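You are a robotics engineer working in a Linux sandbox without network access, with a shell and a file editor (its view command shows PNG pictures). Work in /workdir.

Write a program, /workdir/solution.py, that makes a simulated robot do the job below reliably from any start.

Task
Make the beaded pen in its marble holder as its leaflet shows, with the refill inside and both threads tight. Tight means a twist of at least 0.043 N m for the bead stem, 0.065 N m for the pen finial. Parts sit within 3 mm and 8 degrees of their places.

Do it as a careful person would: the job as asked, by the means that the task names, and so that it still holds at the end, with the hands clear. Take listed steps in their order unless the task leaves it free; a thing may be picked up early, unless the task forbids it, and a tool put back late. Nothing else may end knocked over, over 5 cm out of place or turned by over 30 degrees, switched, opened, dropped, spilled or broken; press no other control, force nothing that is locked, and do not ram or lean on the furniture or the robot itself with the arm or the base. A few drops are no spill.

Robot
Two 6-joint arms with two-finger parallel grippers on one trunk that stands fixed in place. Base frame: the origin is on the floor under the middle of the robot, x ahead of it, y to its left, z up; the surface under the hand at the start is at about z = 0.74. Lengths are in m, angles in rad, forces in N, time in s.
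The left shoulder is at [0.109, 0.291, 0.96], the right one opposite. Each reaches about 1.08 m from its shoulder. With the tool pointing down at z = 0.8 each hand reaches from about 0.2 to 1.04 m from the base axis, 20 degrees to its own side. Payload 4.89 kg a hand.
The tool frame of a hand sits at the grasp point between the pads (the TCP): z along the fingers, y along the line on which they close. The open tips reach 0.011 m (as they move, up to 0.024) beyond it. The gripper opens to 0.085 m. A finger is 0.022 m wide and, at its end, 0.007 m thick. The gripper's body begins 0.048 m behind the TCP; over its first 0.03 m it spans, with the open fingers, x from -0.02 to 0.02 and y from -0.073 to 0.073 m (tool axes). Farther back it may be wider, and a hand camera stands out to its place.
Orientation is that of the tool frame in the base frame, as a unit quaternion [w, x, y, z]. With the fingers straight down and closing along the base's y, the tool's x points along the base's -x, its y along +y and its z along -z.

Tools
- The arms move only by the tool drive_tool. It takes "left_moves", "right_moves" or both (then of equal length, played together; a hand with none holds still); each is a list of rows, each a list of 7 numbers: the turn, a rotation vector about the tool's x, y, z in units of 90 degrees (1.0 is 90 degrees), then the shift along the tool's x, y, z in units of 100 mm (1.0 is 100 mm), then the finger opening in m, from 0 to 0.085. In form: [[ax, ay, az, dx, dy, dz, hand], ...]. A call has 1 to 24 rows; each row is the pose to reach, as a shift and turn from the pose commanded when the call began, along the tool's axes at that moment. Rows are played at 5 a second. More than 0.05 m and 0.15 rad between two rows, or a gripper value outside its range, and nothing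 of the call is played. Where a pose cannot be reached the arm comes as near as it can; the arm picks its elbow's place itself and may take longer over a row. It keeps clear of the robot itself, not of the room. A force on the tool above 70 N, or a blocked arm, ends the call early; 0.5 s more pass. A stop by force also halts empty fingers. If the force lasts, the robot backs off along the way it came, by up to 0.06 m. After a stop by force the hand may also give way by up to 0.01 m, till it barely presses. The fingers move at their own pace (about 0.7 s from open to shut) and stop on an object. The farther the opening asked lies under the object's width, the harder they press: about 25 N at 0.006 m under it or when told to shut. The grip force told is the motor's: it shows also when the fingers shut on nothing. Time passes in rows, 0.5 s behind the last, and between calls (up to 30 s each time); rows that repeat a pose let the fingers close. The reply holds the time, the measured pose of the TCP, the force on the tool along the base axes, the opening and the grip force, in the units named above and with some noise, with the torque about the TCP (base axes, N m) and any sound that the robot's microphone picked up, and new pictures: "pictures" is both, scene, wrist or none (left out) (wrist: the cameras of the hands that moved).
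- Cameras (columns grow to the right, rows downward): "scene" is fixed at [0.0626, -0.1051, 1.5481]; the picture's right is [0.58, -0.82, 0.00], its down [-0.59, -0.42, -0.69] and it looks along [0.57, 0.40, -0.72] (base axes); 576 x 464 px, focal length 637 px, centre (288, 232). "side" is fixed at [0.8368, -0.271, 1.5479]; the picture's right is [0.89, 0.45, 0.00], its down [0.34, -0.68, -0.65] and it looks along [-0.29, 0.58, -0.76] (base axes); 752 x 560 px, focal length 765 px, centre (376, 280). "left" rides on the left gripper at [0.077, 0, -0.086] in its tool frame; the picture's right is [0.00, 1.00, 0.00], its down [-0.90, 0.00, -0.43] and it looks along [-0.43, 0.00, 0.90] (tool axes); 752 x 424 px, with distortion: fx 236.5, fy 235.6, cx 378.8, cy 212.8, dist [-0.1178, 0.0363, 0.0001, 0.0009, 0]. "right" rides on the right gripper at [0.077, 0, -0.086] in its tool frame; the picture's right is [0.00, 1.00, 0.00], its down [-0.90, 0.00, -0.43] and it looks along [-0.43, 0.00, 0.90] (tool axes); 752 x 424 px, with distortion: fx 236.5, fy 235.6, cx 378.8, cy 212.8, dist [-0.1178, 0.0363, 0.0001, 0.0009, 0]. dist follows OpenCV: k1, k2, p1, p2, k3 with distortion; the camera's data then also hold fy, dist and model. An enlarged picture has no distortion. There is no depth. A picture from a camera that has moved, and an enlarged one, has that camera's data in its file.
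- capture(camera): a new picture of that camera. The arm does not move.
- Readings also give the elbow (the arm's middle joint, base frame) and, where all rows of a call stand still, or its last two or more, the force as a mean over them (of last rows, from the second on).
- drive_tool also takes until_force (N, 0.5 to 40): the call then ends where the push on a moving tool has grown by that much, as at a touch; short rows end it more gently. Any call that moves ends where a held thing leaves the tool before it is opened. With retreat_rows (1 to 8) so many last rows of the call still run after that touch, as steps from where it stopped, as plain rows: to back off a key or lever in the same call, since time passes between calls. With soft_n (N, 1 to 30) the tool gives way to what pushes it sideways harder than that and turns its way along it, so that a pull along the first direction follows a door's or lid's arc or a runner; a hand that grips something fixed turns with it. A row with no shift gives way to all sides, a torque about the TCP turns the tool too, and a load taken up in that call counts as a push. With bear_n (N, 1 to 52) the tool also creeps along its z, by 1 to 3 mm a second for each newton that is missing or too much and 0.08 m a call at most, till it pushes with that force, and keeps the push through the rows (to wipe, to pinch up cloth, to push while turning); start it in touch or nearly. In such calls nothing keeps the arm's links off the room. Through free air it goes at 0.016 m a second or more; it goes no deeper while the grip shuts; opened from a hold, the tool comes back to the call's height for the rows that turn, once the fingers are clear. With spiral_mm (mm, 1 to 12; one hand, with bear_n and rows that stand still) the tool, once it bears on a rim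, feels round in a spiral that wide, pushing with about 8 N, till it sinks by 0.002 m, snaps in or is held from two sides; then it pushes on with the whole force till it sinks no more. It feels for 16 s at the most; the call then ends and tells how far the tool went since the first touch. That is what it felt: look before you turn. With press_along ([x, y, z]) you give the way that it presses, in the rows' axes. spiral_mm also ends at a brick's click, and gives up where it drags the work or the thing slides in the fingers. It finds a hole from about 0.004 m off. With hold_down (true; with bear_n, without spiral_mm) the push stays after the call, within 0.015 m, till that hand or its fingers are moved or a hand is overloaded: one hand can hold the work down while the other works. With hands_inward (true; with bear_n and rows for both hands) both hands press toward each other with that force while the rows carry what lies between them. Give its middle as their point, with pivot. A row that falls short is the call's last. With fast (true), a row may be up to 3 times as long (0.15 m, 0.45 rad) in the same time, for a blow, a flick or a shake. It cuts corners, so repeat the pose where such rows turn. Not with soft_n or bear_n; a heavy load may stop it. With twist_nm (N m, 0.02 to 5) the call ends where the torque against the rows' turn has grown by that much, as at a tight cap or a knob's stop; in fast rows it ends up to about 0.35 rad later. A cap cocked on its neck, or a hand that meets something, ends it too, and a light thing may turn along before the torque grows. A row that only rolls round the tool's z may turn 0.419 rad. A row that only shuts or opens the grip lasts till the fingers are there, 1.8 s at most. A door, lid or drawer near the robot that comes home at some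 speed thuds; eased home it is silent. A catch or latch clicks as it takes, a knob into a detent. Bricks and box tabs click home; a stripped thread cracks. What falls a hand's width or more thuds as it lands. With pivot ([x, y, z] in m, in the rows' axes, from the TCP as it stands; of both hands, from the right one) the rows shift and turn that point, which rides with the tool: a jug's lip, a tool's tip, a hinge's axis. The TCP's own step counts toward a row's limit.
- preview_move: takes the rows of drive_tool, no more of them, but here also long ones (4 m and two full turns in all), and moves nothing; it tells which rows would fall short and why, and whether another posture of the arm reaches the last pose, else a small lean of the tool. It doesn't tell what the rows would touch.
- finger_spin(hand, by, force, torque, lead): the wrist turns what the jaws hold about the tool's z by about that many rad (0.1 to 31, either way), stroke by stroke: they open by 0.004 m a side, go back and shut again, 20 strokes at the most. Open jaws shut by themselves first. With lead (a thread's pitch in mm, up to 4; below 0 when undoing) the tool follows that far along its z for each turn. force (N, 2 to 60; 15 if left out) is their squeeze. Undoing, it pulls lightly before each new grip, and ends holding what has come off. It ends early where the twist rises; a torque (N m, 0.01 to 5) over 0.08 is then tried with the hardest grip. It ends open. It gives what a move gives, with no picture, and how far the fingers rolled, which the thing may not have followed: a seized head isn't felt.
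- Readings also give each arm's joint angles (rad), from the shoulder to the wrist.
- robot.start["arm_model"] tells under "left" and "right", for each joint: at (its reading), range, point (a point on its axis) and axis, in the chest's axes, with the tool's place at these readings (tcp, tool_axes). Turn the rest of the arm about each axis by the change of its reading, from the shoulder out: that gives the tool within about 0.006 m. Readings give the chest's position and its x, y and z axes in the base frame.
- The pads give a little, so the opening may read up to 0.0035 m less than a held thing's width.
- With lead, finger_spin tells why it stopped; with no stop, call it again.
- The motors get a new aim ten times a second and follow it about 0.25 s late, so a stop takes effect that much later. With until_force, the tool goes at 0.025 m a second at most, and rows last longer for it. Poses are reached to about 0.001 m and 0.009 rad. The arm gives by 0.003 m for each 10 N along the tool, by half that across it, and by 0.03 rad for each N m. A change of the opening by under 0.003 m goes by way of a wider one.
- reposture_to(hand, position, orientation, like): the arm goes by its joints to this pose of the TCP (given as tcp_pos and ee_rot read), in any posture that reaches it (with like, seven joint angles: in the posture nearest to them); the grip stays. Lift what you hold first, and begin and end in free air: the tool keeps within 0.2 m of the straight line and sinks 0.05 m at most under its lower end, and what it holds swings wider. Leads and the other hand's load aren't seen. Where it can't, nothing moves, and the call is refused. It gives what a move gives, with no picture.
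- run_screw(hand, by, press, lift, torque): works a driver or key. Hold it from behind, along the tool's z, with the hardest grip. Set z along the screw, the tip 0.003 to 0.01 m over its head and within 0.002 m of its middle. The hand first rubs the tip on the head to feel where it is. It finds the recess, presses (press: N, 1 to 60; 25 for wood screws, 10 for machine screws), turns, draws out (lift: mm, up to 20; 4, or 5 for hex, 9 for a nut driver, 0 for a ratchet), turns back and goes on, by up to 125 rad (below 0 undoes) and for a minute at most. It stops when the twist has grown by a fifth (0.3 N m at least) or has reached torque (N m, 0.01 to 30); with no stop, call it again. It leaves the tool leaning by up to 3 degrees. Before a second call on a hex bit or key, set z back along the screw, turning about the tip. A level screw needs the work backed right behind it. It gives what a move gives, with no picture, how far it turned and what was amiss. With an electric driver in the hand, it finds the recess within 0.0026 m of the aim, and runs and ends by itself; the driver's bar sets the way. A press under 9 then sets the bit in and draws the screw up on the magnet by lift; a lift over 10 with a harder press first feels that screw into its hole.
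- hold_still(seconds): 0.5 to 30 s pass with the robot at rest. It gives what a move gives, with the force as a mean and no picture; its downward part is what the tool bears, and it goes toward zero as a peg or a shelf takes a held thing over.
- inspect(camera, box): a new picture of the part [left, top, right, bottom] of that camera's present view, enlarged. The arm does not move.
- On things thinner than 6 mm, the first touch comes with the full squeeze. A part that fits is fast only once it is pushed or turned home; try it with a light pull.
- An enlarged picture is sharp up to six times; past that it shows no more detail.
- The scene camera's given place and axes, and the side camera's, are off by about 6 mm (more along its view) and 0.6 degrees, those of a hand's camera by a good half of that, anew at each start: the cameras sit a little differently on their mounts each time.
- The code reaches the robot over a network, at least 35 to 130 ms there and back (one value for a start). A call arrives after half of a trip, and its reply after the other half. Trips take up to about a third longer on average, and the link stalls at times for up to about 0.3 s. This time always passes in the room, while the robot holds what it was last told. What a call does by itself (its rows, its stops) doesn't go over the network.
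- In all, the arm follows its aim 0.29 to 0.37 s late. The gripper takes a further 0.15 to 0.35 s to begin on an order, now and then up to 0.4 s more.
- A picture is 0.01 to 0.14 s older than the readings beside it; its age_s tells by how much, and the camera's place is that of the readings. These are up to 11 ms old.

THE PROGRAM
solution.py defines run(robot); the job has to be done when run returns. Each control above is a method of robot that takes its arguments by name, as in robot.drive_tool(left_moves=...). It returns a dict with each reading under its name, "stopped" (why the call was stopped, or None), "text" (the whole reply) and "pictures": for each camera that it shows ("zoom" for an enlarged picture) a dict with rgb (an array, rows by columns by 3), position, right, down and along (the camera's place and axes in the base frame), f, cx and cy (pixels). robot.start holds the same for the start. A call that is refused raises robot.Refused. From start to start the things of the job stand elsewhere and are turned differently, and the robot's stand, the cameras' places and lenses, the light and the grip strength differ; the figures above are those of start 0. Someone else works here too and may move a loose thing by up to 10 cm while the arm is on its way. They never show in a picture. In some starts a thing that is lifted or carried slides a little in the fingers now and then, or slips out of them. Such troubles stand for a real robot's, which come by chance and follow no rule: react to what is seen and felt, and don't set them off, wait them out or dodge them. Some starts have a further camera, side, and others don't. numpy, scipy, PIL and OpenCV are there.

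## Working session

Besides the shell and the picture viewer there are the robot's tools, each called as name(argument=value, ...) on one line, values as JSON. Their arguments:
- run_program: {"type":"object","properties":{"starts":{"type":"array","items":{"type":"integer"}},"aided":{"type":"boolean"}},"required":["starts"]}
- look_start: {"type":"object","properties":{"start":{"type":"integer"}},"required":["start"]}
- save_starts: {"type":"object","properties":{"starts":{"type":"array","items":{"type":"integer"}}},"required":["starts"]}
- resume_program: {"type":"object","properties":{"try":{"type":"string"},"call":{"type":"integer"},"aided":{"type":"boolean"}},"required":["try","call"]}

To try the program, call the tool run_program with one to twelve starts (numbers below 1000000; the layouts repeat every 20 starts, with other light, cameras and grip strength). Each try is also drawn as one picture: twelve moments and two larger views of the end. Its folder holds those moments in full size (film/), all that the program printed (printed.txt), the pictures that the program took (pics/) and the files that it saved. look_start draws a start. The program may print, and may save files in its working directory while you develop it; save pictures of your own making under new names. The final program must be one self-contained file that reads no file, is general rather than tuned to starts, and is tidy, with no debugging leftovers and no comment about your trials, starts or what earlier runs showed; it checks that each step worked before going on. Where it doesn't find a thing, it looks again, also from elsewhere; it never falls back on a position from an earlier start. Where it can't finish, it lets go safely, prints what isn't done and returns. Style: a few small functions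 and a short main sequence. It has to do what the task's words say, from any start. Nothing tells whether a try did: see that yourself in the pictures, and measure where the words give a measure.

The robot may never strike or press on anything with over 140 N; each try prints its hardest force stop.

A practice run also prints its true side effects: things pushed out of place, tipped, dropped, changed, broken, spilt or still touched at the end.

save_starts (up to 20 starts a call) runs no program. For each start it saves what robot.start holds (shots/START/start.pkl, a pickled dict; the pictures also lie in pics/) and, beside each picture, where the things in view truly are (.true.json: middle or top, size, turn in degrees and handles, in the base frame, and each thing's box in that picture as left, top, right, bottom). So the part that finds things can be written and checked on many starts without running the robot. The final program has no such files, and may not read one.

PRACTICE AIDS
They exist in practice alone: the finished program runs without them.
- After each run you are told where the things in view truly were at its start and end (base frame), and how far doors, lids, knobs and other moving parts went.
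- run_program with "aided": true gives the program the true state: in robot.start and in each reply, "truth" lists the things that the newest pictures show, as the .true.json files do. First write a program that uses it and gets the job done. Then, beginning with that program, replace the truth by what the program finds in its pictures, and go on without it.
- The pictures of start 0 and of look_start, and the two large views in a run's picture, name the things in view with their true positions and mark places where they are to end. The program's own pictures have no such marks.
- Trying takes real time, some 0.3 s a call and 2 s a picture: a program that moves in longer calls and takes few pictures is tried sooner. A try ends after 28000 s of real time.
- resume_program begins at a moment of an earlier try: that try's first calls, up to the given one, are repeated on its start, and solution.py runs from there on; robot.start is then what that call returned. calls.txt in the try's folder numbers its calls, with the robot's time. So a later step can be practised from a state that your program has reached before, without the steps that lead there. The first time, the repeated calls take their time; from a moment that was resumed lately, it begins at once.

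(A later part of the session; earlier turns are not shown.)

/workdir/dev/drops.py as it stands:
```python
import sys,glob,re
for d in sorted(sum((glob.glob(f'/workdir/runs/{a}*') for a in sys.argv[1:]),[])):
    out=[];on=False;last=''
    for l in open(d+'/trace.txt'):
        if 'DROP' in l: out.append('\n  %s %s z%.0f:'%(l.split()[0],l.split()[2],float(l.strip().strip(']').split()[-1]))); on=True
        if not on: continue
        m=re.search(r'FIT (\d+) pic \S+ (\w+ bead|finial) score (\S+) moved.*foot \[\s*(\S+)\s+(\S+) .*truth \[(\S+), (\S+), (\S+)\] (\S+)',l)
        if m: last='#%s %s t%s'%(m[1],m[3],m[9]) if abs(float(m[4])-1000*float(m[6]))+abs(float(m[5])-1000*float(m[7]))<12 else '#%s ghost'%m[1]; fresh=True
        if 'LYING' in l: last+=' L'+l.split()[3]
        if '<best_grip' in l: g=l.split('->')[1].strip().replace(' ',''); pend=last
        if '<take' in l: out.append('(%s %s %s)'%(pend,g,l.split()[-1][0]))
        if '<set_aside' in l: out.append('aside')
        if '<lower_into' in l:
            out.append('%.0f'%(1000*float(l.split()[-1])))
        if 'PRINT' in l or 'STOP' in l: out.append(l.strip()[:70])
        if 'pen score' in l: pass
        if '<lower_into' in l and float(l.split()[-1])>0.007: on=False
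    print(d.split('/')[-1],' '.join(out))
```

run_program(starts=[1,3,6,10,15,18], aided=true)

```text
start 1: the program ran to its end; ended at 954 s after 518 calls; force stops 0; side effects: pn pink on the floor; picture: runs/020_start1/film.png
truly, at the start (base frame, m): pen barrel middle [0.806, 0.345, 0.783], turned -80.0 degrees; ink refill middle [0.762, 0.337, 0.777], turned -80.0 degrees; brass spacer bead middle [0.601, 0.225, 0.744], turned 148.0 degrees; teal clay bead middle [0.806, 0.114, 0.745], turned 64.0 degrees; pink clay bead middle [0.649, 0.341, 0.746], turned -75.0 degrees; daisy clay bead middle [0.656, 0.202, 0.748], turned 88.0 degrees; purple clay bead middle [0.606, 0.395, 0.746], turned -38.0 degrees; white clay bead middle [0.85, 0.25, 0.745], turned -127.0 degrees; brass spacer bead middle [0.678, 0.072, 0.744], turned 122.0 degrees; bead stem middle [0.718, 0.33, 0.818], turned -80.0 degrees; pen finial middle [0.838, 0.205, 0.747], turned 173.0 degrees; earring box middle [0.625, -0.058, 0.749], turned -86.0 degrees; pendant box middle [0.735, -0.058, 0.749], turned -86.0 degrees; pink mailer left inner wall middle [0.643, -0.143, 0.741], turned to -0.0 degrees (shut 90.0, open 0.0); pink mailer left wall top middle [0.643, -0.174, 0.741], turned to -0.0 degrees (shut 90.0, open 0.0); pink mailer left front ear middle [0.565, -0.214, 0.741], turned to -0.0 degrees (shut 90.0, open 0.0)
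truly, at the end (base frame, m): pen barrel middle [0.735, 0.23, 0.785], turned -81.0 degrees; ink refill middle [0.762, 0.338, 0.777], turned -81.0 degrees; brass spacer bead middle [0.738, 0.233, 0.896], turned -16.0 degrees; teal clay bead middle [0.737, 0.231, 0.849], turned -29.0 degrees; pink clay bead middle [1.139, 0.701, 0.008], turned 6.0 degrees; daisy clay bead middle [0.737, 0.232, 0.862], turned -90.0 degrees; purple clay bead middle [0.737, 0.232, 0.876], turned 8.0 degrees; white clay bead middle [0.737, 0.232, 0.887], turned -37.0 degrees; brass spacer bead middle [0.737, 0.231, 0.84], turned -105.0 degrees; bead stem middle [0.737, 0.232, 0.869], turned 60.0 degrees; pen finial middle [0.738, 0.233, 0.92], turned 79.0 degrees; marble pen holder middle [0.735, 0.23, 0.761], turned -90.0 degrees; pen parts block middle [0.762, 0.338, 0.757], turned -81.0 degrees; pink mailer left front ear middle [0.565, -0.214, 0.741], turned to -0.0 degrees (shut 90.0, open 0.0); pink mailer left outer wall middle [0.643, -0.205, 0.741], turned to -0.0 degrees (shut 90.0, open 0.0); pink mailer front wall middle [0.563, -0.315, 0.741], turned to 0.0 degrees (shut 90.0, open 0.0)
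truly, parts that move: pink mailer left inner wall turns from 90 (shut) to 0 (open) degrees: -0 at the start, -0 to -0 on the way, -0 at the end; pink mailer left wall top turns from 90 (shut) to 0 (open) degrees: -0 at the start, -0 to -0 on the way, -0 at the end; pink mailer left front ear turns from 90 (shut) to 0 (open) degrees: -0 at the start, -0 to -0 on the way, -0 at the end; pink mailer left outer wall turns from 90 (shut) to 0 (open) degrees: -0 at the start, -0 to -0 on the way, -0 at the end; pink mailer front wall turns from 90 (shut) to 0 (open) degrees: 0 at the start, 0 to 0 on the way, 0 at the end
bra* ok 76s | tea ok 32s | pin* FAIL 83s | dai* ok 157s | pur* ok 67s | whi* ok 66s | bra* ok 64s | fin** ok 246s
sim 954 s, real 2011 s, 122 pictures

start 3: the program ran to its end; ended at 1264 s after 614 calls; force stops 0; side effects: pn finial on the floor; picture: runs/020_start3/film.png
truly, at the start (base frame, m): pen barrel middle [0.543, 0.4, 0.783], turned -98.0 degrees; ink refill middle [0.499, 0.406, 0.777], turned -98.0 degrees; brass spacer bead middle [0.416, 0.219, 0.744], turned -3.0 degrees; teal clay bead middle [0.411, 0.285, 0.745], turned -141.0 degrees; pink clay bead middle [0.344, 0.299, 0.746], turned -96.0 degrees; daisy clay bead middle [0.593, 0.333, 0.748], turned 43.0 degrees; purple clay bead middle [0.592, 0.113, 0.746], turned 86.0 degrees; white clay bead middle [0.535, 0.045, 0.745], turned 168.0 degrees; brass spacer bead middle [0.438, 0.152, 0.744], turned -55.0 degrees; bead stem middle [0.454, 0.412, 0.818], turned -98.0 degrees; pen finial middle [0.451, 0.062, 0.747], turned -102.0 degrees; pen parts block middle [0.499, 0.406, 0.757], turned -98.0 degrees; pendant box middle [0.535, -0.058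, 0.749], turned -86.0 degrees; pen leaflet middle [0.772, 0.343, 0.873], turned -102.0 degrees; earring box middle [0.425, -0.058, 0.749], turned -86.0 degrees; pink mailer left lid wing middle [0.603, -0.221, 0.741], turned to 0.0 degrees (shut 90.0, open 0.0)
truly, at the end (base frame, m): pen barrel middle [0.536, 0.229, 0.785], turned -106.0 degrees; ink refill middle [0.499, 0.406, 0.777], turned -98.0 degrees; brass spacer bead middle [0.537, 0.23, 0.84], turned -174.0 degrees; teal clay bead middle [0.537, 0.23, 0.849], turned -30.0 degrees; pink clay bead middle [0.537, 0.23, 0.86], turned 9.0 degrees; daisy clay bead middle [0.468, 0.19, 0.749], turned -19.0 degrees; purple clay bead middle [0.537, 0.23, 0.872], turned -36.0 degrees; white clay bead middle [0.537, 0.231, 0.883], turned 88.0 degrees; brass spacer bead middle [0.537, 0.231, 0.892], turned -132.0 degrees; bead stem middle [0.537, 0.23, 0.869], turned 22.0 degrees; pen finial middle [0.548, 0.904, 0.007], turned -140.0 degrees; pink mailer left back ear middle [0.521, -0.214, 0.741], turned to 0.0 degrees (shut 90.0, open 0.0); pink mailer left lid wing middle [0.603, -0.221, 0.741], turned to 0.0 degrees (shut 90.0, open 0.0); earring box middle [0.425, -0.058, 0.749], turned -86.0 degrees; pink mailer lid middle [0.602, -0.315, 0.741], turned to -0.0 degrees (shut 90.0, open 0.0); pink mailer left outer wall middle [0.443, -0.205, 0.741], turned to -0.0 degrees (shut 90.0, open 0.0)
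truly, parts that move: pink mailer left lid wing turns from 90 (shut) to 0 (open) degrees: 0 at the start, 0 to 0 on the way, 0 at the end; pink mailer left back ear turns from 90 (shut) to 0 (open) degrees: 0 at the start, 0 to 0 on the way, 0 at the end; pink mailer back wall turns from 90 (shut) to 0 (open) degrees: -0 at the start, -0 to -0 on the way, -0 at the end; pink mailer lid turns from 90 (shut) to 0 (open) degrees: -0 at the start, -0 to -0 on the way, -0 at the end; pink mailer left outer wall turns from 90 (shut) to 0 (open) degrees: -0 at the start, -0 to -0 on the way, -0 at the end; pink mailer left inner wall turns from 90 (shut) to 0 (open) degrees: -0 at the start, -0 to -0 on the way, -0 at the end; pink mailer left wall top turns from 90 (shut) to 0 (open) degrees: -0 at the start, -0 to -0 on the way, -0 at the end; pink mailer left front ear turns from 90 (shut) to 0 (open) degrees: -0 at the start, -0 to -0 on the way, -0 at the end
bra* ok 68s | tea* ok 148s | pin* ok 114s | dai* FAIL 230s | pur* ok 70s | whi ok 32s | bra ok 35s | fin** FAIL 392s
sim 1264 s, real 2547 s, 171 pictures

start 6: the program ran to its end; ended at 1178 s after 634 calls; force stops 0; side effects: pn spacer b on the floor; picture: runs/020_start6/film.png
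truly, at the start (base frame, m): pen barrel middle [0.733, 0.334, 0.783], turned -113.0 degrees; ink refill middle [0.691, 0.351, 0.777], turned -113.0 degrees; brass spacer bead middle [0.558, 0.073, 0.744], turned -45.0 degrees; teal clay bead middle [0.563, 0.199, 0.745], turned -80.0 degrees; pink clay bead middle [0.685, 0.488, 0.746], turned -54.0 degrees; daisy clay bead middle [0.577, 0.364, 0.748], turned -166.0 degrees; purple clay bead middle [0.659, 0.15, 0.746], turned -36.0 degrees; white clay bead middle [0.692, -0.007, 0.745], turned 69.0 degrees; brass spacer bead middle [0.5, 0.267, 0.744], turned -72.0 degrees; bead stem middle [0.65, 0.368, 0.818], turned -113.0 degrees; pen finial middle [0.565, 0.015, 0.747], turned -70.0 degrees; earring box middle [0.575, -0.058, 0.749], turned -86.0 degrees; pendant box middle [0.685, -0.058, 0.749], turned -86.0 degrees; pink mailer left inner wall middle [0.593, -0.143, 0.741], turned to -0.0 degrees (shut 90.0, open 0.0); pink mailer left wall top middle [0.593, -0.174, 0.741], turned to -0.0 degrees (shut 90.0, open 0.0); pink mailer left outer wall middle [0.593, -0.205, 0.741], turned to -0.0 degrees (shut 90.0, open 0.0)
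truly, at the end (base frame, m): pen barrel middle [0.685, 0.229, 0.785], turned -116.0 degrees; ink refill middle [0.691, 0.351, 0.777], turned -113.0 degrees; brass spacer bead middle [0.687, 0.229, 0.84], turned -128.0 degrees; teal clay bead middle [0.687, 0.229, 0.849], turned -78.0 degrees; pink clay bead middle [0.687, 0.229, 0.86], turned 95.0 degrees; daisy clay bead middle [0.686, 0.229, 0.874], turned 143.0 degrees; purple clay bead middle [0.687, 0.229, 0.888], turned -115.0 degrees; white clay bead middle [0.687, 0.229, 0.899], turned 10.0 degrees; brass spacer bead middle [0.347, 0.108, 0.006], turned -47.0 degrees; bead stem middle [0.687, 0.229, 0.869], turned 15.0 degrees; pen finial middle [0.687, 0.229, 0.92], turned -127.0 degrees; marble pen holder middle [0.685, 0.229, 0.761], turned -88.0 degrees; pen parts block middle [0.691, 0.351, 0.757], turned -113.0 degrees; pink mailer left outer wall middle [0.593, -0.205, 0.741], turned to -0.0 degrees (shut 90.0, open 0.0); pink mailer left front ear middle [0.515, -0.214, 0.741], turned to -0.0 degrees (shut 90.0, open 0.0); pink mailer left wall top middle [0.593, -0.174, 0.741], turned to -0.0 degrees (shut 90.0, open 0.0)
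truly, parts that move: pink mailer left inner wall turns from 90 (shut) to 0 (open) degrees: -0 at the start, -0 to -0 on the way, -0 at the end; pink mailer left wall top turns from 90 (shut) to 0 (open) degrees: -0 at the start, -0 to -0 on the way, -0 at the end; pink mailer left outer wall turns from 90 (shut) to 0 (open) degrees: -0 at the start, -0 to -0 on the way, -0 at the end; pink mailer left front ear turns from 90 (shut) to 0 (open) degrees: -0 at the start, -0 to -0 on the way, -0 at the end; pink mailer left back ear turns from 90 (shut) to 0 (open) degrees: 0 at the start, 0 to 0 on the way, 0 at the end; pink mailer left lid wing turns from 90 (shut) to 0 (open) degrees: 0 at the start, 0 to 0 on the way, 0 at the end
bra* ok 60s | tea* ok 102s | pin* ok 111s | dai* ok 75s | pur ok 32s | whi* ok 67s | bra FAIL 143s | fin** ok 420s
sim 1178 s, real 2688 s, 142 pictures

start 10: the program ran to its end; ended at 1111 s after 550 calls; force stops 0; side effects: none; picture: runs/020_start10/film.png
truly, at the start (base frame, m): pen barrel middle [0.491, 0.355, 0.783], turned -78.0 degrees; ink refill middle [0.447, 0.346, 0.777], turned -78.0 degrees; brass spacer bead middle [0.642, 0.262, 0.744], turned -90.0 degrees; teal clay bead middle [0.431, 0.022, 0.745], turned -137.0 degrees; pink clay bead middle [0.423, 0.095, 0.746], turned 59.0 degrees; daisy clay bead middle [0.608, 0.275, 0.748], turned -122.0 degrees; purple clay bead middle [0.466, 0.141, 0.746], turned 2.0 degrees; white clay bead middle [0.493, 0.081, 0.745], turned -176.0 degrees; brass spacer bead middle [0.331, 0.372, 0.744], turned 157.0 degrees; bead stem middle [0.403, 0.337, 0.818], turned -78.0 degrees; pen finial middle [0.517, 0.157, 0.747], turned -52.0 degrees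; pendant box middle [0.535, -0.058, 0.749], turned -86.0 degrees; earring box middle [0.425, -0.058, 0.749], turned -86.0 degrees; pen parts block middle [0.447, 0.346, 0.757], turned -78.0 degrees; pink mailer left inner wall middle [0.443, -0.143, 0.741], turned to -0.0 degrees (shut 90.0, open 0.0); marble pen holder middle [0.535, 0.23, 0.761], turned -90.0 degrees
truly, at the end (base frame, m): pen barrel middle [0.536, 0.23, 0.785], turned -75.0 degrees; ink refill middle [0.447, 0.346, 0.777], turned -78.0 degrees; brass spacer bead middle [0.384, -0.386, 0.748], turned 140.0 degrees; teal clay bead middle [0.539, 0.231, 0.849], turned 106.0 degrees; pink clay bead middle [0.539, 0.231, 0.86], turned -87.0 degrees; daisy clay bead middle [0.54, 0.231, 0.874], turned -170.0 degrees; purple clay bead middle [-0.07, 0.224, 0.052], turned 169.0 degrees; white clay bead middle [0.54, 0.231, 0.887], turned 63.0 degrees; brass spacer bead middle [0.538, 0.23, 0.84], turned -59.0 degrees; bead stem middle [0.539, 0.231, 0.869], turned 82.0 degrees; pen finial middle [0.703, 0.316, 0.747], turned 79.0 degrees; pink mailer left back ear middle [0.521, -0.214, 0.741], turned to 0.0 degrees (shut 90.0, open 0.0); pink mailer left lid wing middle [0.603, -0.221, 0.741], turned to 0.0 degrees (shut 90.0, open 0.0); pen leaflet middle [0.819, 0.242, 0.873], turned -102.0 degrees; pink mailer back wall middle [0.523, -0.315, 0.741], turned to -0.0 degrees (shut 90.0, open 0.0); pink mailer lid middle [0.602, -0.315, 0.741], turned to -0.0 degrees (shut 90.0, open 0.0)
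truly, parts that move: pink mailer left inner wall turns from 90 (shut) to 0 (open) degrees: -0 at the start, -0 to -0 on the way, 0 at the end; pink mailer left back ear turns from 90 (shut) to 0 (open) degrees: 0 at the start, 0 to 0 on the way, 0 at the end; pink mailer left lid wing turns from 90 (shut) to 0 (open) degrees: 0 at the start, 0 to 0 on the way, 0 at the end; pink mailer back wall turns from 90 (shut) to 0 (open) degrees: -0 at the start, -0 to -0 on the way, -0 at the end; pink mailer lid turns from 90 (shut) to 0 (open) degrees: -0 at the start, -0 to -0 on the way, -0 at the end; pink mailer left outer wall turns from 90 (shut) to 0 (open) degrees: -0 at the start, -0 to -0 on the way, -0 at the end; pink mailer left wall top turns from 90 (shut) to 0 (open) degrees: -0 at the start, -0 to -0 on the way, 0 at the end; pink mailer left front ear turns from 90 (shut) to 0 (open) degrees: -0 at the start, -0 to -0 on the way, -0 at the end
bra* ok 112s | tea* ok 69s | pin* ok 62s | dai* ok 113s | pur* FAIL 146s | whi* ok 59s | bra* FAIL 172s | fin** FAIL 211s
sim 1111 s, real 2266 s, 177 pictures

start 15: the program ran to its end; ended at 774 s after 433 calls; force stops 0; side effects: none; picture: runs/020_start15/film.png
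truly, at the start (base frame, m): pen barrel middle [0.669, 0.345, 0.783], turned -114.0 degrees; ink refill middle [0.628, 0.363, 0.777], turned -114.0 degrees; brass spacer bead middle [0.586, 0.009, 0.744], turned 29.0 degrees; teal clay bead middle [0.57, 0.208, 0.745], turned 156.0 degrees; pink clay bead middle [0.769, 0.232, 0.746], turned 98.0 degrees; daisy clay bead middle [0.624, 0.103, 0.748], turned 33.0 degrees; purple clay bead middle [0.565, 0.26, 0.746], turned 152.0 degrees; white clay bead middle [0.49, 0.133, 0.745], turned -36.0 degrees; brass spacer bead middle [0.631, 0.145, 0.744], turned 97.0 degrees; bead stem middle [0.587, 0.381, 0.818], turned -114.0 degrees; pen finial middle [0.558, 0.076, 0.747], turned 151.0 degrees; earring box middle [0.575, -0.058, 0.749], turned -86.0 degrees; pen parts block middle [0.628, 0.363, 0.757], turned -114.0 degrees; pendant box middle [0.685, -0.058, 0.749], turned -86.0 degrees; pink mailer left inner wall middle [0.593, -0.143, 0.741], turned to -0.0 degrees (shut 90.0, open 0.0); pink mailer left wall top middle [0.593, -0.174, 0.741], turned to -0.0 degrees (shut 90.0, open 0.0)
truly, at the end (base frame, m): pen barrel middle [0.685, 0.23, 0.785], turned -116.0 degrees; ink refill middle [0.628, 0.363, 0.777], turned -113.0 degrees; brass spacer bead middle [0.686, 0.23, 0.84], turned -39.0 degrees; teal clay bead middle [0.686, 0.23, 0.849], turned 29.0 degrees; pink clay bead middle [0.686, 0.23, 0.86], turned 179.0 degrees; daisy clay bead middle [0.687, 0.23, 0.874], turned -46.0 degrees; purple clay bead middle [0.687, 0.231, 0.888], turned 69.0 degrees; white clay bead middle [0.687, 0.231, 0.899], turned -126.0 degrees; brass spacer bead middle [0.687, 0.231, 0.908], turned -153.0 degrees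; bead stem middle [0.687, 0.23, 0.869], turned 19.0 degrees; pen finial middle [0.687, 0.23, 0.92], turned -9.0 degrees; marble pen holder middle [0.685, 0.23, 0.761], turned -90.0 degrees; pink mailer left outer wall middle [0.593, -0.205, 0.741], turned to -0.0 degrees (shut 90.0, open 0.0); pen parts block middle [0.628, 0.363, 0.757], turned -113.0 degrees; pink mailer left front ear middle [0.515, -0.214, 0.741], turned to -0.0 degrees (shut 90.0, open 0.0); pink mailer left wall top middle [0.593, -0.174, 0.741], turned to -0.0 degrees (shut 90.0, open 0.0)
truly, parts that move: pink mailer left inner wall turns from 90 (shut) to 0 (open) degrees: -0 at the start, -0 to -0 on the way, -0 at the end; pink mailer left wall top turns from 90 (shut) to 0 (open) degrees: -0 at the start, -0 to -0 on the way, -0 at the end; pink mailer left outer wall turns from 90 (shut) to 0 (open) degrees: -0 at the start, -0 to -0 on the way, -0 at the end; pink mailer left front ear turns from 90 (shut) to 0 (open) degrees: -0 at the start, -0 to -0 on the way, -0 at the end
bra ok 32s | tea* ok 76s | pin* ok 75s | dai ok 32s | pur* ok 76s | whi ok 33s | bra* ok 68s | fin** ok 211s
sim 774 s, real 1682 s, 93 pictures

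start 18: the program ran to its end; ended at 1058 s after 558 calls; force stops 0; side effects: none; picture: runs/020_start18/film.png
truly, at the start (base frame, m): pen barrel middle [0.681, 0.337, 0.783], turned -80.0 degrees; ink refill middle [0.637, 0.329, 0.777], turned -80.0 degrees; brass spacer bead middle [0.74, 0.299, 0.744], turned -170.0 degrees; teal clay bead middle [0.492, 0.35, 0.745], turned 162.0 degrees; pink clay bead middle [0.559, 0.164, 0.746], turned 40.0 degrees; daisy clay bead middle [0.473, 0.166, 0.748], turned -13.0 degrees; purple clay bead middle [0.673, 0.076, 0.746], turned 153.0 degrees; white clay bead middle [0.568, 0.078, 0.745], turned 61.0 degrees; brass spacer bead middle [0.62, 0.063, 0.744], turned 157.0 degrees; bead stem middle [0.592, 0.321, 0.818], turned -80.0 degrees; pen finial middle [0.523, 0.261, 0.747], turned -46.0 degrees; earring box middle [0.525, -0.058, 0.749], turned -86.0 degrees; pendant box middle [0.635, -0.058, 0.749], turned -86.0 degrees; pink mailer left inner wall middle [0.543, -0.143, 0.741], turned to -0.0 degrees (shut 90.0, open 0.0); pink mailer left wall top middle [0.543, -0.174, 0.741], turned to -0.0 degrees (shut 90.0, open 0.0); pen parts block middle [0.637, 0.329, 0.757], turned -80.0 degrees
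truly, at the end (base frame, m): pen barrel middle [0.636, 0.23, 0.785], turned -78.0 degrees; ink refill middle [0.637, 0.328, 0.777], turned -80.0 degrees; brass spacer bead middle [0.64, 0.231, 0.908], turned -23.0 degrees; teal clay bead middle [0.638, 0.23, 0.849], turned 118.0 degrees; pink clay bead middle [0.639, 0.23, 0.86], turned -36.0 degrees; daisy clay bead middle [0.639, 0.23, 0.874], turned -90.0 degrees; purple clay bead middle [0.64, 0.23, 0.888], turned 8.0 degrees; white clay bead middle [0.64, 0.23, 0.899], turned -35.0 degrees; brass spacer bead middle [0.638, 0.23, 0.84], turned 80.0 degrees; bead stem middle [0.639, 0.23, 0.869], turned 72.0 degrees; pen finial middle [0.633, 0.41, 0.747], turned 31.0 degrees; marble pen holder middle [0.636, 0.229, 0.761], turned -90.0 degrees; pen parts block middle [0.637, 0.328, 0.757], turned -80.0 degrees; pink mailer left outer wall middle [0.543, -0.205, 0.741], turned to -0.0 degrees (shut 90.0, open 0.0); pink mailer left wall top middle [0.543, -0.174, 0.741], turned to -0.0 degrees (shut 90.0, open 0.0); pink mailer left back ear middle [0.621, -0.214, 0.741], turned to 0.0 degrees (shut 90.0, open 0.0)
truly, parts that move: pink mailer left inner wall turns from 90 (shut) to 0 (open) degrees: -0 at the start, -0 to -0 on the way, -0 at the end; pink mailer left wall top turns from 90 (shut) to 0 (open) degrees: -0 at the start, -0 to -0 on the way, -0 at the end; pink mailer left outer wall turns from 90 (shut) to 0 (open) degrees: -0 at the start, -0 to -0 on the way, -0 at the end; pink mailer left back ear turns from 90 (shut) to 0 (open) degrees: 0 at the start, 0 to 0 on the way, 0 at the end; pink mailer left front ear turns from 90 (shut) to 0 (open) degrees: -0 at the start, -0 to -0 on the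 way, -0 at the end; pink mailer left lid wing turns from 90 (shut) to 0 (open) degrees: 0 at the start, 0 to 0 on the way, 0 at the end
bra* ok 105s | tea* ok 71s | pin ok 33s | dai ok 32s | pur* ok 176s | whi* ok 63s | bra* ok 67s | fin** FAIL 341s
sim 1058 s, real 2479 s, 116 pictures
```

```bash
cd /workdir; python3 dev/drops.py 020 | cut -c1-420
```

```text
020_start1 
  200.4 brass z964: (#30 0.93 t180 [0.0,0.0,0.0] T) 67 
  291.5 pink z966: 352.2 PRINT pink bead it is not found on the table (#50 0.87 t0 [1.2,0.0,0.0] T) 
  384.2 daisy z965: (#53 0.61 t90 L0.82 [-0.262,0.0,-0.007] T) aside (#55 0.57 t90 L0.81 [0.785,0.0,-0.007] T) aside (#58 0.88 t0 [0.0,0.0,0.0] T) 65 
  534.3 purple z789: (#66 0.87 t180 [0.9,0.0,0.0] T) 48 
  603.1 white z792: (#74 0.90 t0 [0.0,0.0,0.0] T) 37 
  666.4 brass z965: (#82 0.92 t0 [-0.3,0.0,0.0] T) 27 
  731.6 finial z790: (#90 0.61 t87 L0.68 [0.0,0.0,0.0] T) 
  765.0 finial z967: 766.3 PRINT finial dropped on purpose (#93 0.57 t87 L0.70 [0.524,0.0,-0.007] T) aside (#95 0.63 t0 L0.66 [0.0,0.0,0.0] T) 2
020_start10 
  237.9 brass z964: (#32 0.92 t0 [0.0,0.0,0.0] T) 67 
  302.2 teal z789: (#40 0.88 t0 [-1.2,0.0,0.0] T) 68 
  366.0 pink z965: (#48 0.87 t180 [-1.35,0.0,0.0] T) 66 
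  431.7 daisy z790: (#56 0.59 t90 L0.86 [0.524,0.0,-0.007] T) aside (#58 0.86 t180 [0.0,0.0,0.0] T) 53 
  544.0 purple z965: 664.4 PRINT purple bead it is not found on the table (#83 0.89 t0 [0.0,0.0,0.0] T) 
  686.8 white z965: (#86 0.89 t0 [0.0,0.0,0.0] T) 37 
  747.3 brass z965: 896.7 PRINT brass bead it is not found on the table (#116 0.82 t0 [0.75,0.0,0.0] T) 
  922.0 finial z965: 1108.0 PRINT finial it is not found on the table
020_start15 
  515.3 brass z966: (#67 0.90 t0 [1.2,0.0,0.0] T) 14 
  585.0 finial z966: (#75 0.71 t87 L0.75 [0.0,0.0,0.0] T) 
  622.6 finial z790: 623.9 PRINT finial dropped on purpose (#78 0.82 t0 [0.0,0.0,0.0] T) 2
020_start18 
  189.7 brass z965: (#28 0.64 t90 L0.83 [-1.047,0.0,-0.007] T) aside (#30 0.93 t0 [0.0,0.0,0.0] T) 68 
  299.3 teal z792: (#38 0.89 t180 [-0.3,0.0,0.0] T) 68 
  453.4 purple z791: (#58 0.55 t90 L0.88 [0.262,0.0,-0.007] T) aside (#60 0.54 t90 L0.81 [0.785,0.0,-0.007] T) aside (#62 0.88 t180 [0.45,0.0,0.0] T) 38 
  608.0 white z964: (#70 0.90 t0 [0.0,0.0,0.0] T) 24 
  673.8 brass z789: (#78 0.92 t180 [0.9,0.0,0.0] T) 15 
  738.4 finial z965: (#86 0.70 t137 L0.66 [0.0,0.0,0.0] T) 
  771.2 finial z965: 772.7 PRINT finial dropped on purpose (#89 0.62 t87 L0.68 [0.0,0.0,0.0] T) 1 907.6 PRINT finial it is not on its thread (#95 0.61 t87 L0.66 [1.5,0.0,0.0] T) 1 1049.7 PRINT finial it is not on its thread
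020_start3 
  197.8 brass z965: (#28 0.93 t180 [-1.35,0.0,0.0] T) 68 
  264.9 teal z965: (#36 0.58 t90 L0.83 [-1.047,0.0,-0.007] T) aside (#38 0.59 t90 L0.83 [-2.356,0.0,-0.007] T) aside (#40 0.89 t0 [0.0,0.0,0.0] T) 68 
  412.9 pink z965: (#48 0.56 t90 L0.83 [1.309,0.0,-0.007] T) aside (#50 0.89 t180 [0.0,0.0,0.0] T) 65 
  532.2 daisy z788: (#80 ghost L0.61 [1.571,0.0,-0.007] F) 731.6 PRINT daisy bead it is not found on the table (#86 0.89 t0 [0.0,0.0,0.0] T) 
  759.1 purple z789: (#89 0.89 t0 [0.0,0.0,0.0] T) 52 
  894.6 finial z965: (#107 0.64 t87 L0.66 [0.0,0.0,0.0] T) 
  928.6 finial z966: 930.0 PRINT finial dropped on purpose (#110 0.62 t87 L0.63 [0.0,0.0,0.0] T) 3 1067.3 PRINT finial it is not on its thread (#141 ghost L0.55 [-1.571,0.0,0.007] F) 1262.0 PRINT finial it is not found on the table
020_start6 
  188.6 brass z966: (#28 0.93 t0 [0.0,0.0,0.0] T) 68 
  248.9 teal z965: (#36 0.57 t90 L0.78 [-1.047,0.0,-0.007] T) aside (#38 0.90 t0 [0.0,0.0,0.0] T) 69 
  354.6 pink z794: (#46 0.54 t90 L0.82 [0.524,0.0,-0.007] T) aside (#48 0.89 t180 [0.0,0.0,0.0] T) 65 
  471.1 daisy z792: (#56 0.87 t180 [0.0,0.0,0.0] T) 53 
  573.1 white z966: (#69 0.91 t180 [0.0,0.0,0.0] T) 26 
  790.3 finial z790: (#100 0.63 t90 L0.66 [0.0,0.0,0.0] T) 
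  823.6 finial z966: 824.9 PRINT finial dropped on purpose (#103 0.61 t90 L0.66 [0.0,0.0,0.0] T) 1 953.7 PRINT finial it is not on its thread (#111 0.63 t87 L0.76 [-0.262,0.0,-0.007] T) aside (#114 0.70 t0 L0.64 [0.0,0.0,0.0] T) 2
```

```bash
cd /workdir; ls; ls runs 2>/dev/null | tail -30; cat build.sh; wc -l src/*.py; cat src/a_head.py src/b_vision.py
```

```text
build.sh
dev
mont.py
pics
runs
shots
solution.py
src
start0
016_start8
016_start9
017_start12
017_start13
017_start14
017_start15
017_start16
017_start17
017_start18
017_start19
017_start20
017_start21
017_start22
017_start23
018_start12
018_start16
018_start21
018_start22
019_start13
019_start14
019_start16
019_start2
019_start5
019_start9
020_start1
020_start10
020_start15
020_start18
020_start3
020_start6
#!/bin/bash
# usage: build.sh [final | extra.py]
cd /workdir
if [ "$1" = final ]; then cat src/[a-y]_*.py > solution.py; else cat src/[a-y]_*.py $1 src/z_dev.py > solution.py; fi
python3 -c "import ast;ast.parse(open('solution.py').read())" && wc -l solution.py
  103 src/a_head.py
  150 src/b_vision.py
  122 src/c_survey.py
  124 src/d_hand.py
  532 src/e_job.py
   79 src/z_dev.py
 1110 total
"""Makes the beaded pen in its marble holder.

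The left hand fetches every part and finds it with its own camera, by matching the part's
outline to the picture. The right hand holds the barrel while a thread is turned.
"""
from collections import namedtuple
from contextlib import suppress

import cv2
import numpy as np
from scipy import ndimage
from scipy.optimize import least_squares
from scipy.spatial.distance import cdist
from scipy.spatial.transform import Rotation

X, Y, Z = np.eye(3)

# Heights above the floor, in m.
TABLE = 0.740
BLOCK_TOP = TABLE + 0.034
PEN_HINGE = TABLE + 0.031
HOLDER_TOP = TABLE + 0.042
BARREL_TOP = TABLE + 0.084
COLLAR_TOP = TABLE + 0.096
ROD_TOP = TABLE + 0.180
TRAVEL = ROD_TOP + 0.045
OPEN = 0.03
LEFT_SHOULDER = np.array([0.06, 0.42])

# A part is a solid of revolution: convex bodies and sharp rings, as (radius, height) over its foot.
# Its tint is its colour against the table's: log red/green, log blue/green, log brightness.
Part = namedtuple('Part', 'name bodies rings tint', defaults=[(), None])
Pose = namedtuple('Pose', 'foot axis')


def rounded(radius, height, corner, lower_corner):
    turns = np.linspace(0, np.pi / 2, 6)
    return ([(radius - lower_corner * (1 - np.sin(t)), lower_corner * (1 - np.cos(t))) for t in turns]
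            + [(radius - corner * (1 - np.cos(t)), height - corner * (1 - np.sin(t))) for t in turns])


def bead(name, radius, height, corner, tint):
    return Part(name + ' bead', [rounded(radius, height, corner, corner)], [(0.0032, height)], tint)


BRASS = bead('brass', 0.0064, 0.008, 0.0007, (0.2, -0.62, -0.25))
TEAL = bead('teal', 0.0076, 0.010, 0.0024, (-0.68, 0.0, -0.35))
PINK = bead('pink', 0.0084, 0.012, 0.0030, (0.77, 0.46, -0.15))
DAISY = bead('daisy', 0.0097, 0.016, 0.0043, (0.0, 0.05, -0.85))
PURPLE = bead('purple', 0.0084, 0.012, 0.0030, (0.21, 0.69, -0.3))
WHITE = bead('white', 0.0076, 0.010, 0.0024, (0.0, 0.0, 0.28))
FINIAL = Part('finial', [rounded(0.0070, 0.014, 0.0068, 0.0005)], [], (0.0, 0.0, -0.15))
BEADS = [BRASS, TEAL, PINK, DAISY, PURPLE, WHITE, BRASS]
SMALL_PARTS = [BRASS, TEAL, PINK, DAISY, PURPLE, WHITE, FINIAL]
BARREL = Part('barrel', [[(0.0008, 0), (0.0059, 0.016), (0.0059, 0.078)]], [(0.0059, 0.078), (0.0047, 0.078)])
REFILL = Part('refill', [[(0.0005, 0), (0.003, 0.009), (0.003, 0.046)],
                         [(0.003, 0.046), (0.003, 0.054), (0.002, 0.055)]])
STEM = Part('stem', [[(0.0064, 0.007), (0.0064, 0.019)], [(0.0014, 0.019), (0.0014, 0.101), (0.0004, 0.103)]],
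            [(0.0064, 0.019)])
HOLDER = Part('holder', [], [(0.0063, 0.0405), (0.0078, 0.042)])


class Failed(Exception):
    """A step has gone wrong."""


class Slipped(Failed):
    """The part has left the fingers."""


def unit(v):
    return v / np.linalg.norm(v, axis=-1, keepdims=True)


def height(part):
    return max(h for body in (*part.bodies, part.rings) for _, h in body)


def radius(part):
    return max(r for body in (*part.bodies, part.rings) for r, _ in body)


def top_of(part, pose):
    return pose.foot + height(part) * pose.axis


def middle_of(part, pose):
    return pose.foot + height(part) / 2 * pose.axis


def at_height(point, z):
    return np.array([point[0], point[1], z])


def turn(vector):
    return Rotation.from_rotvec(vector).as_matrix()


def downward(yaw, tilt=0.0):
    """Orientation of a hand that points down, tipped about the line on which it closes."""
    return turn(yaw * Z) @ np.diag([-1.0, 1.0, -1.0]) @ turn(tilt * Y)


# ---------------------------------------------------------------- pictures

def slopes(rgb, blur):
    """Colour slopes along the columns and the rows, relative to the local brightness."""
    soft = cv2.GaussianBlur(np.log(rgb.astype(np.float32) + 15), (0, 0), blur)
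    return cv2.Sobel(soft, -1, 1, 0) * (blur / 8), cv2.Sobel(soft, -1, 0, 1) * (blur / 8)


def crossing(gx, gy, nx, ny):
    """How strongly the colour changes along the direction n, and not across it."""
    return np.maximum(np.linalg.norm(gx * nx + gy * ny, axis=-1) - np.linalg.norm(gx * ny - gy * nx, axis=-1), 0)


class View:
    """A picture of a hand's camera, with the camera's place corrected by the error of its mount."""

    def __init__(self, picture, hand_pos, hand_rot, mount):
        self.rgb, self.hand_pos, self.hand_rot = picture['rgb'], hand_pos, hand_rot
        self.focal = np.array([picture['f'], picture.get('fy', picture['f'])])
        self.centre = np.array([picture['cx'], picture['cy']]) - 0.5
        self.bend = picture.get('dist', [0, 0])[:2]
        self.given = Rotation.from_matrix([picture['right'], picture['down'], picture['along']]).as_matrix()
        self.slopes = {}
        self.remount(mount)

    def remount(self, mount):
        self.pos = self.hand_pos + mount[:3] @ self.given
        self.axes = turn(mount[3:]) @ self.given

    def project(self, points):
        local = (points - self.pos) @ self.axes.T
        flat = local[..., :2] / np.maximum(local[..., 2:], 1e-3)
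        r2 = (flat * flat).sum(-1, keepdims=True)
        return flat * (1 + self.bend[0] * r2 + self.bend[1] * r2 * r2) * self.focal + self.centre

    def shows(self, pixels):
        return ((pixels > 1) & (pixels < np.array(self.rgb.shape[1::-1]) - 2)).all(-1)

    def scale(self, point):
        """Pixels per metre at that point."""
        return self.focal[0] / ((point - self.pos) @ self.axes[2])

    def colours(self, points):
        pixels = self.project(points).astype(np.float32)
        return cv2.remap(self.rgb, pixels[..., 0], pixels[..., 1], cv2.INTER_LINEAR)

    def contrast(self, pixels, normals, blur=1.0):
        """Edge strength at rows of pixels, each row with its own normal."""
        if blur not in self.slopes:
            self.slopes[blur] = slopes(self.rgb, blur)
        pixels = pixels.astype(np.float32)
        gx, gy = (cv2.remap(g, pixels[..., 0], pixels[..., 1], cv2.INTER_LINEAR) for g in self.slopes[blur])
        return crossing(gx, gy, normals[:, None, :1], normals[:, None, 1:])


def circle(centre, size, axis=Z, count=48):
    u = unit(np.cross(axis, X if abs(axis[0]) < 0.8 else Y))
    angles = np.linspace(0, 2 * np.pi, count, endpoint=False)[:, None]
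    return centre + size * (np.cos(angles) * u + np.sin(angles) * np.cross(axis, u))


def silhouette(view, body, pose, count=96):
    surface = np.concatenate([circle(pose.foot + h * pose.axis, r, pose.axis, 72) for r, h in body])
    pixels = view.project(surface)
    hull = cv2.convexHull(pixels.astype(np.float32), returnPoints=False)[:, 0]
    hull = np.r_[hull, hull[0]]
    way = np.r_[0, np.cumsum(np.linalg.norm(np.diff(pixels[hull], axis=0), axis=1))]
    stops = np.linspace(0, way[-1], count, endpoint=False)
    return np.stack([np.interp(stops, way, coordinate) for coordinate in surface[hull].T], 1)


def outline(view, part, pose, floor=0.0):
    """Points on the part's visible edges above the floor height, and their normals in the picture."""
    loops = [silhouette(view, body, pose) for body in part.bodies]
    loops += [circle(pose.foot + h * pose.axis, r, pose.axis) for r, h in part.rings]
    pixels = [view.project(loop) for loop in loops]
    along = np.concatenate([unit(np.roll(p, -1, 0) - np.roll(p, 1, 0)) for p in pixels])
    points = np.concatenate(loops)
    keep = (points[:, 2] > floor) & view.shows(np.concatenate(pixels))
    return points[keep], along[keep, ::-1] * [1, -1]


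def agreement(view, points, normals, shifts=0.0, blur=1.0):
    """For each shift of the outline, the share of it that lies on edges of the picture."""
    if len(points) < 10:
        return np.zeros(1)
    contrast = view.contrast(view.project(points[:, None] + shifts), normals, blur)
    return (contrast / (contrast + 0.015)).mean(0)


def nearest_edges(view, points, normals, reach):
    """The picture's edges within reach (pixels) of the outline, and a weight for each."""
    steps = np.linspace(-reach, reach, 25)
    pixels = view.project(points)
    contrast = view.contrast(pixels[:, None] + steps[:, None] * normals[:, None], normals)
    best = (contrast * (1 - 0.4 * (steps / reach) ** 2)).argmax(1)
    strength = contrast[np.arange(len(best)), best] * (best > 0) * (best < len(steps) - 1)
    return pixels + steps[best, None] * normals, strength / (strength + 0.015)


def search(views, part, pose, reach, floor=0.0, hinge=None):
    """The pose within reach where the part's outline agrees best with the pictures.

    The part is shifted level or, given the height of a hinge, leant so that its top shifts.
    """
    top = top_of(part, pose)
    steps = np.linspace(-reach, reach, 2 * min(int(reach * views[0].scale(top) / 2) + 1, 45) + 1)
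    shifts = np.stack(np.meshgrid(steps, steps, [0]), -1).reshape(-1, 3)

    def share(z):
        return np.ones_like(z) if hinge is None else (z - hinge) / (top[2] - hinge)

    total = 0
    for view in views:
        points, normals = outline(view, part, pose, floor)
        total = total + agreement(view, points, normals, share(points[:, 2:, None]) * shifts, 1.5)
    foot = pose.foot + share(pose.foot[2]) * shifts[total.argmax()]
    return Pose(foot, unit(top + shifts[total.argmax()] - foot))


def refine(views, part, pose, floor=0.0, rise=0.0, lean=0.0):
    """Fits the pose to the edges; it may also rise (m) and lean (rad) by about so much. Gives pose and score."""
    give = np.array([0.003, 0.003, rise, lean, lean, lean])
    middle, change = middle_of(part, pose), np.zeros(6)

    def moved(points, change):
        return (points - middle) @ turn(change[3:] * give[3:]).T + middle + change[:3] * give[:3]

    def posed(change):
        return Pose(moved(pose.foot, change), turn(change[3:] * give[3:]) @ pose.axis)

    for reach in (3, 2):
        pairs = []
        for view in views:
            points, normals = outline(view, part, posed(change), floor)
            if len(points):
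                at_rest = (points - middle - change[:3] * give[:3]) @ turn(change[3:] * give[3:]) + middle
                pairs.append((view, at_rest, normals, *nearest_edges(view, points, normals, reach)))
        change = least_squares(lambda c: np.concatenate([c] + [
            ((view.project(moved(points, c)) - edges) * normals).sum(1) * weights
            for view, points, normals, edges, weights in pairs]), change, loss='soft_l1', f_scale=reach / 5).x
    pose = posed(change)
    return pose, np.mean([agreement(view, *outline(view, part, pose, floor))[0] for view in views])


def locate(views, part, pose, reach, floor=0.0, hinge=None, rise=0.0, lean=0.0):
    """Where the part is, near the given pose, and how well its outline agrees there (0 to 1)."""
    return refine(views, part, search(views, part, pose, reach, floor, hinge), floor, rise, lean)
```

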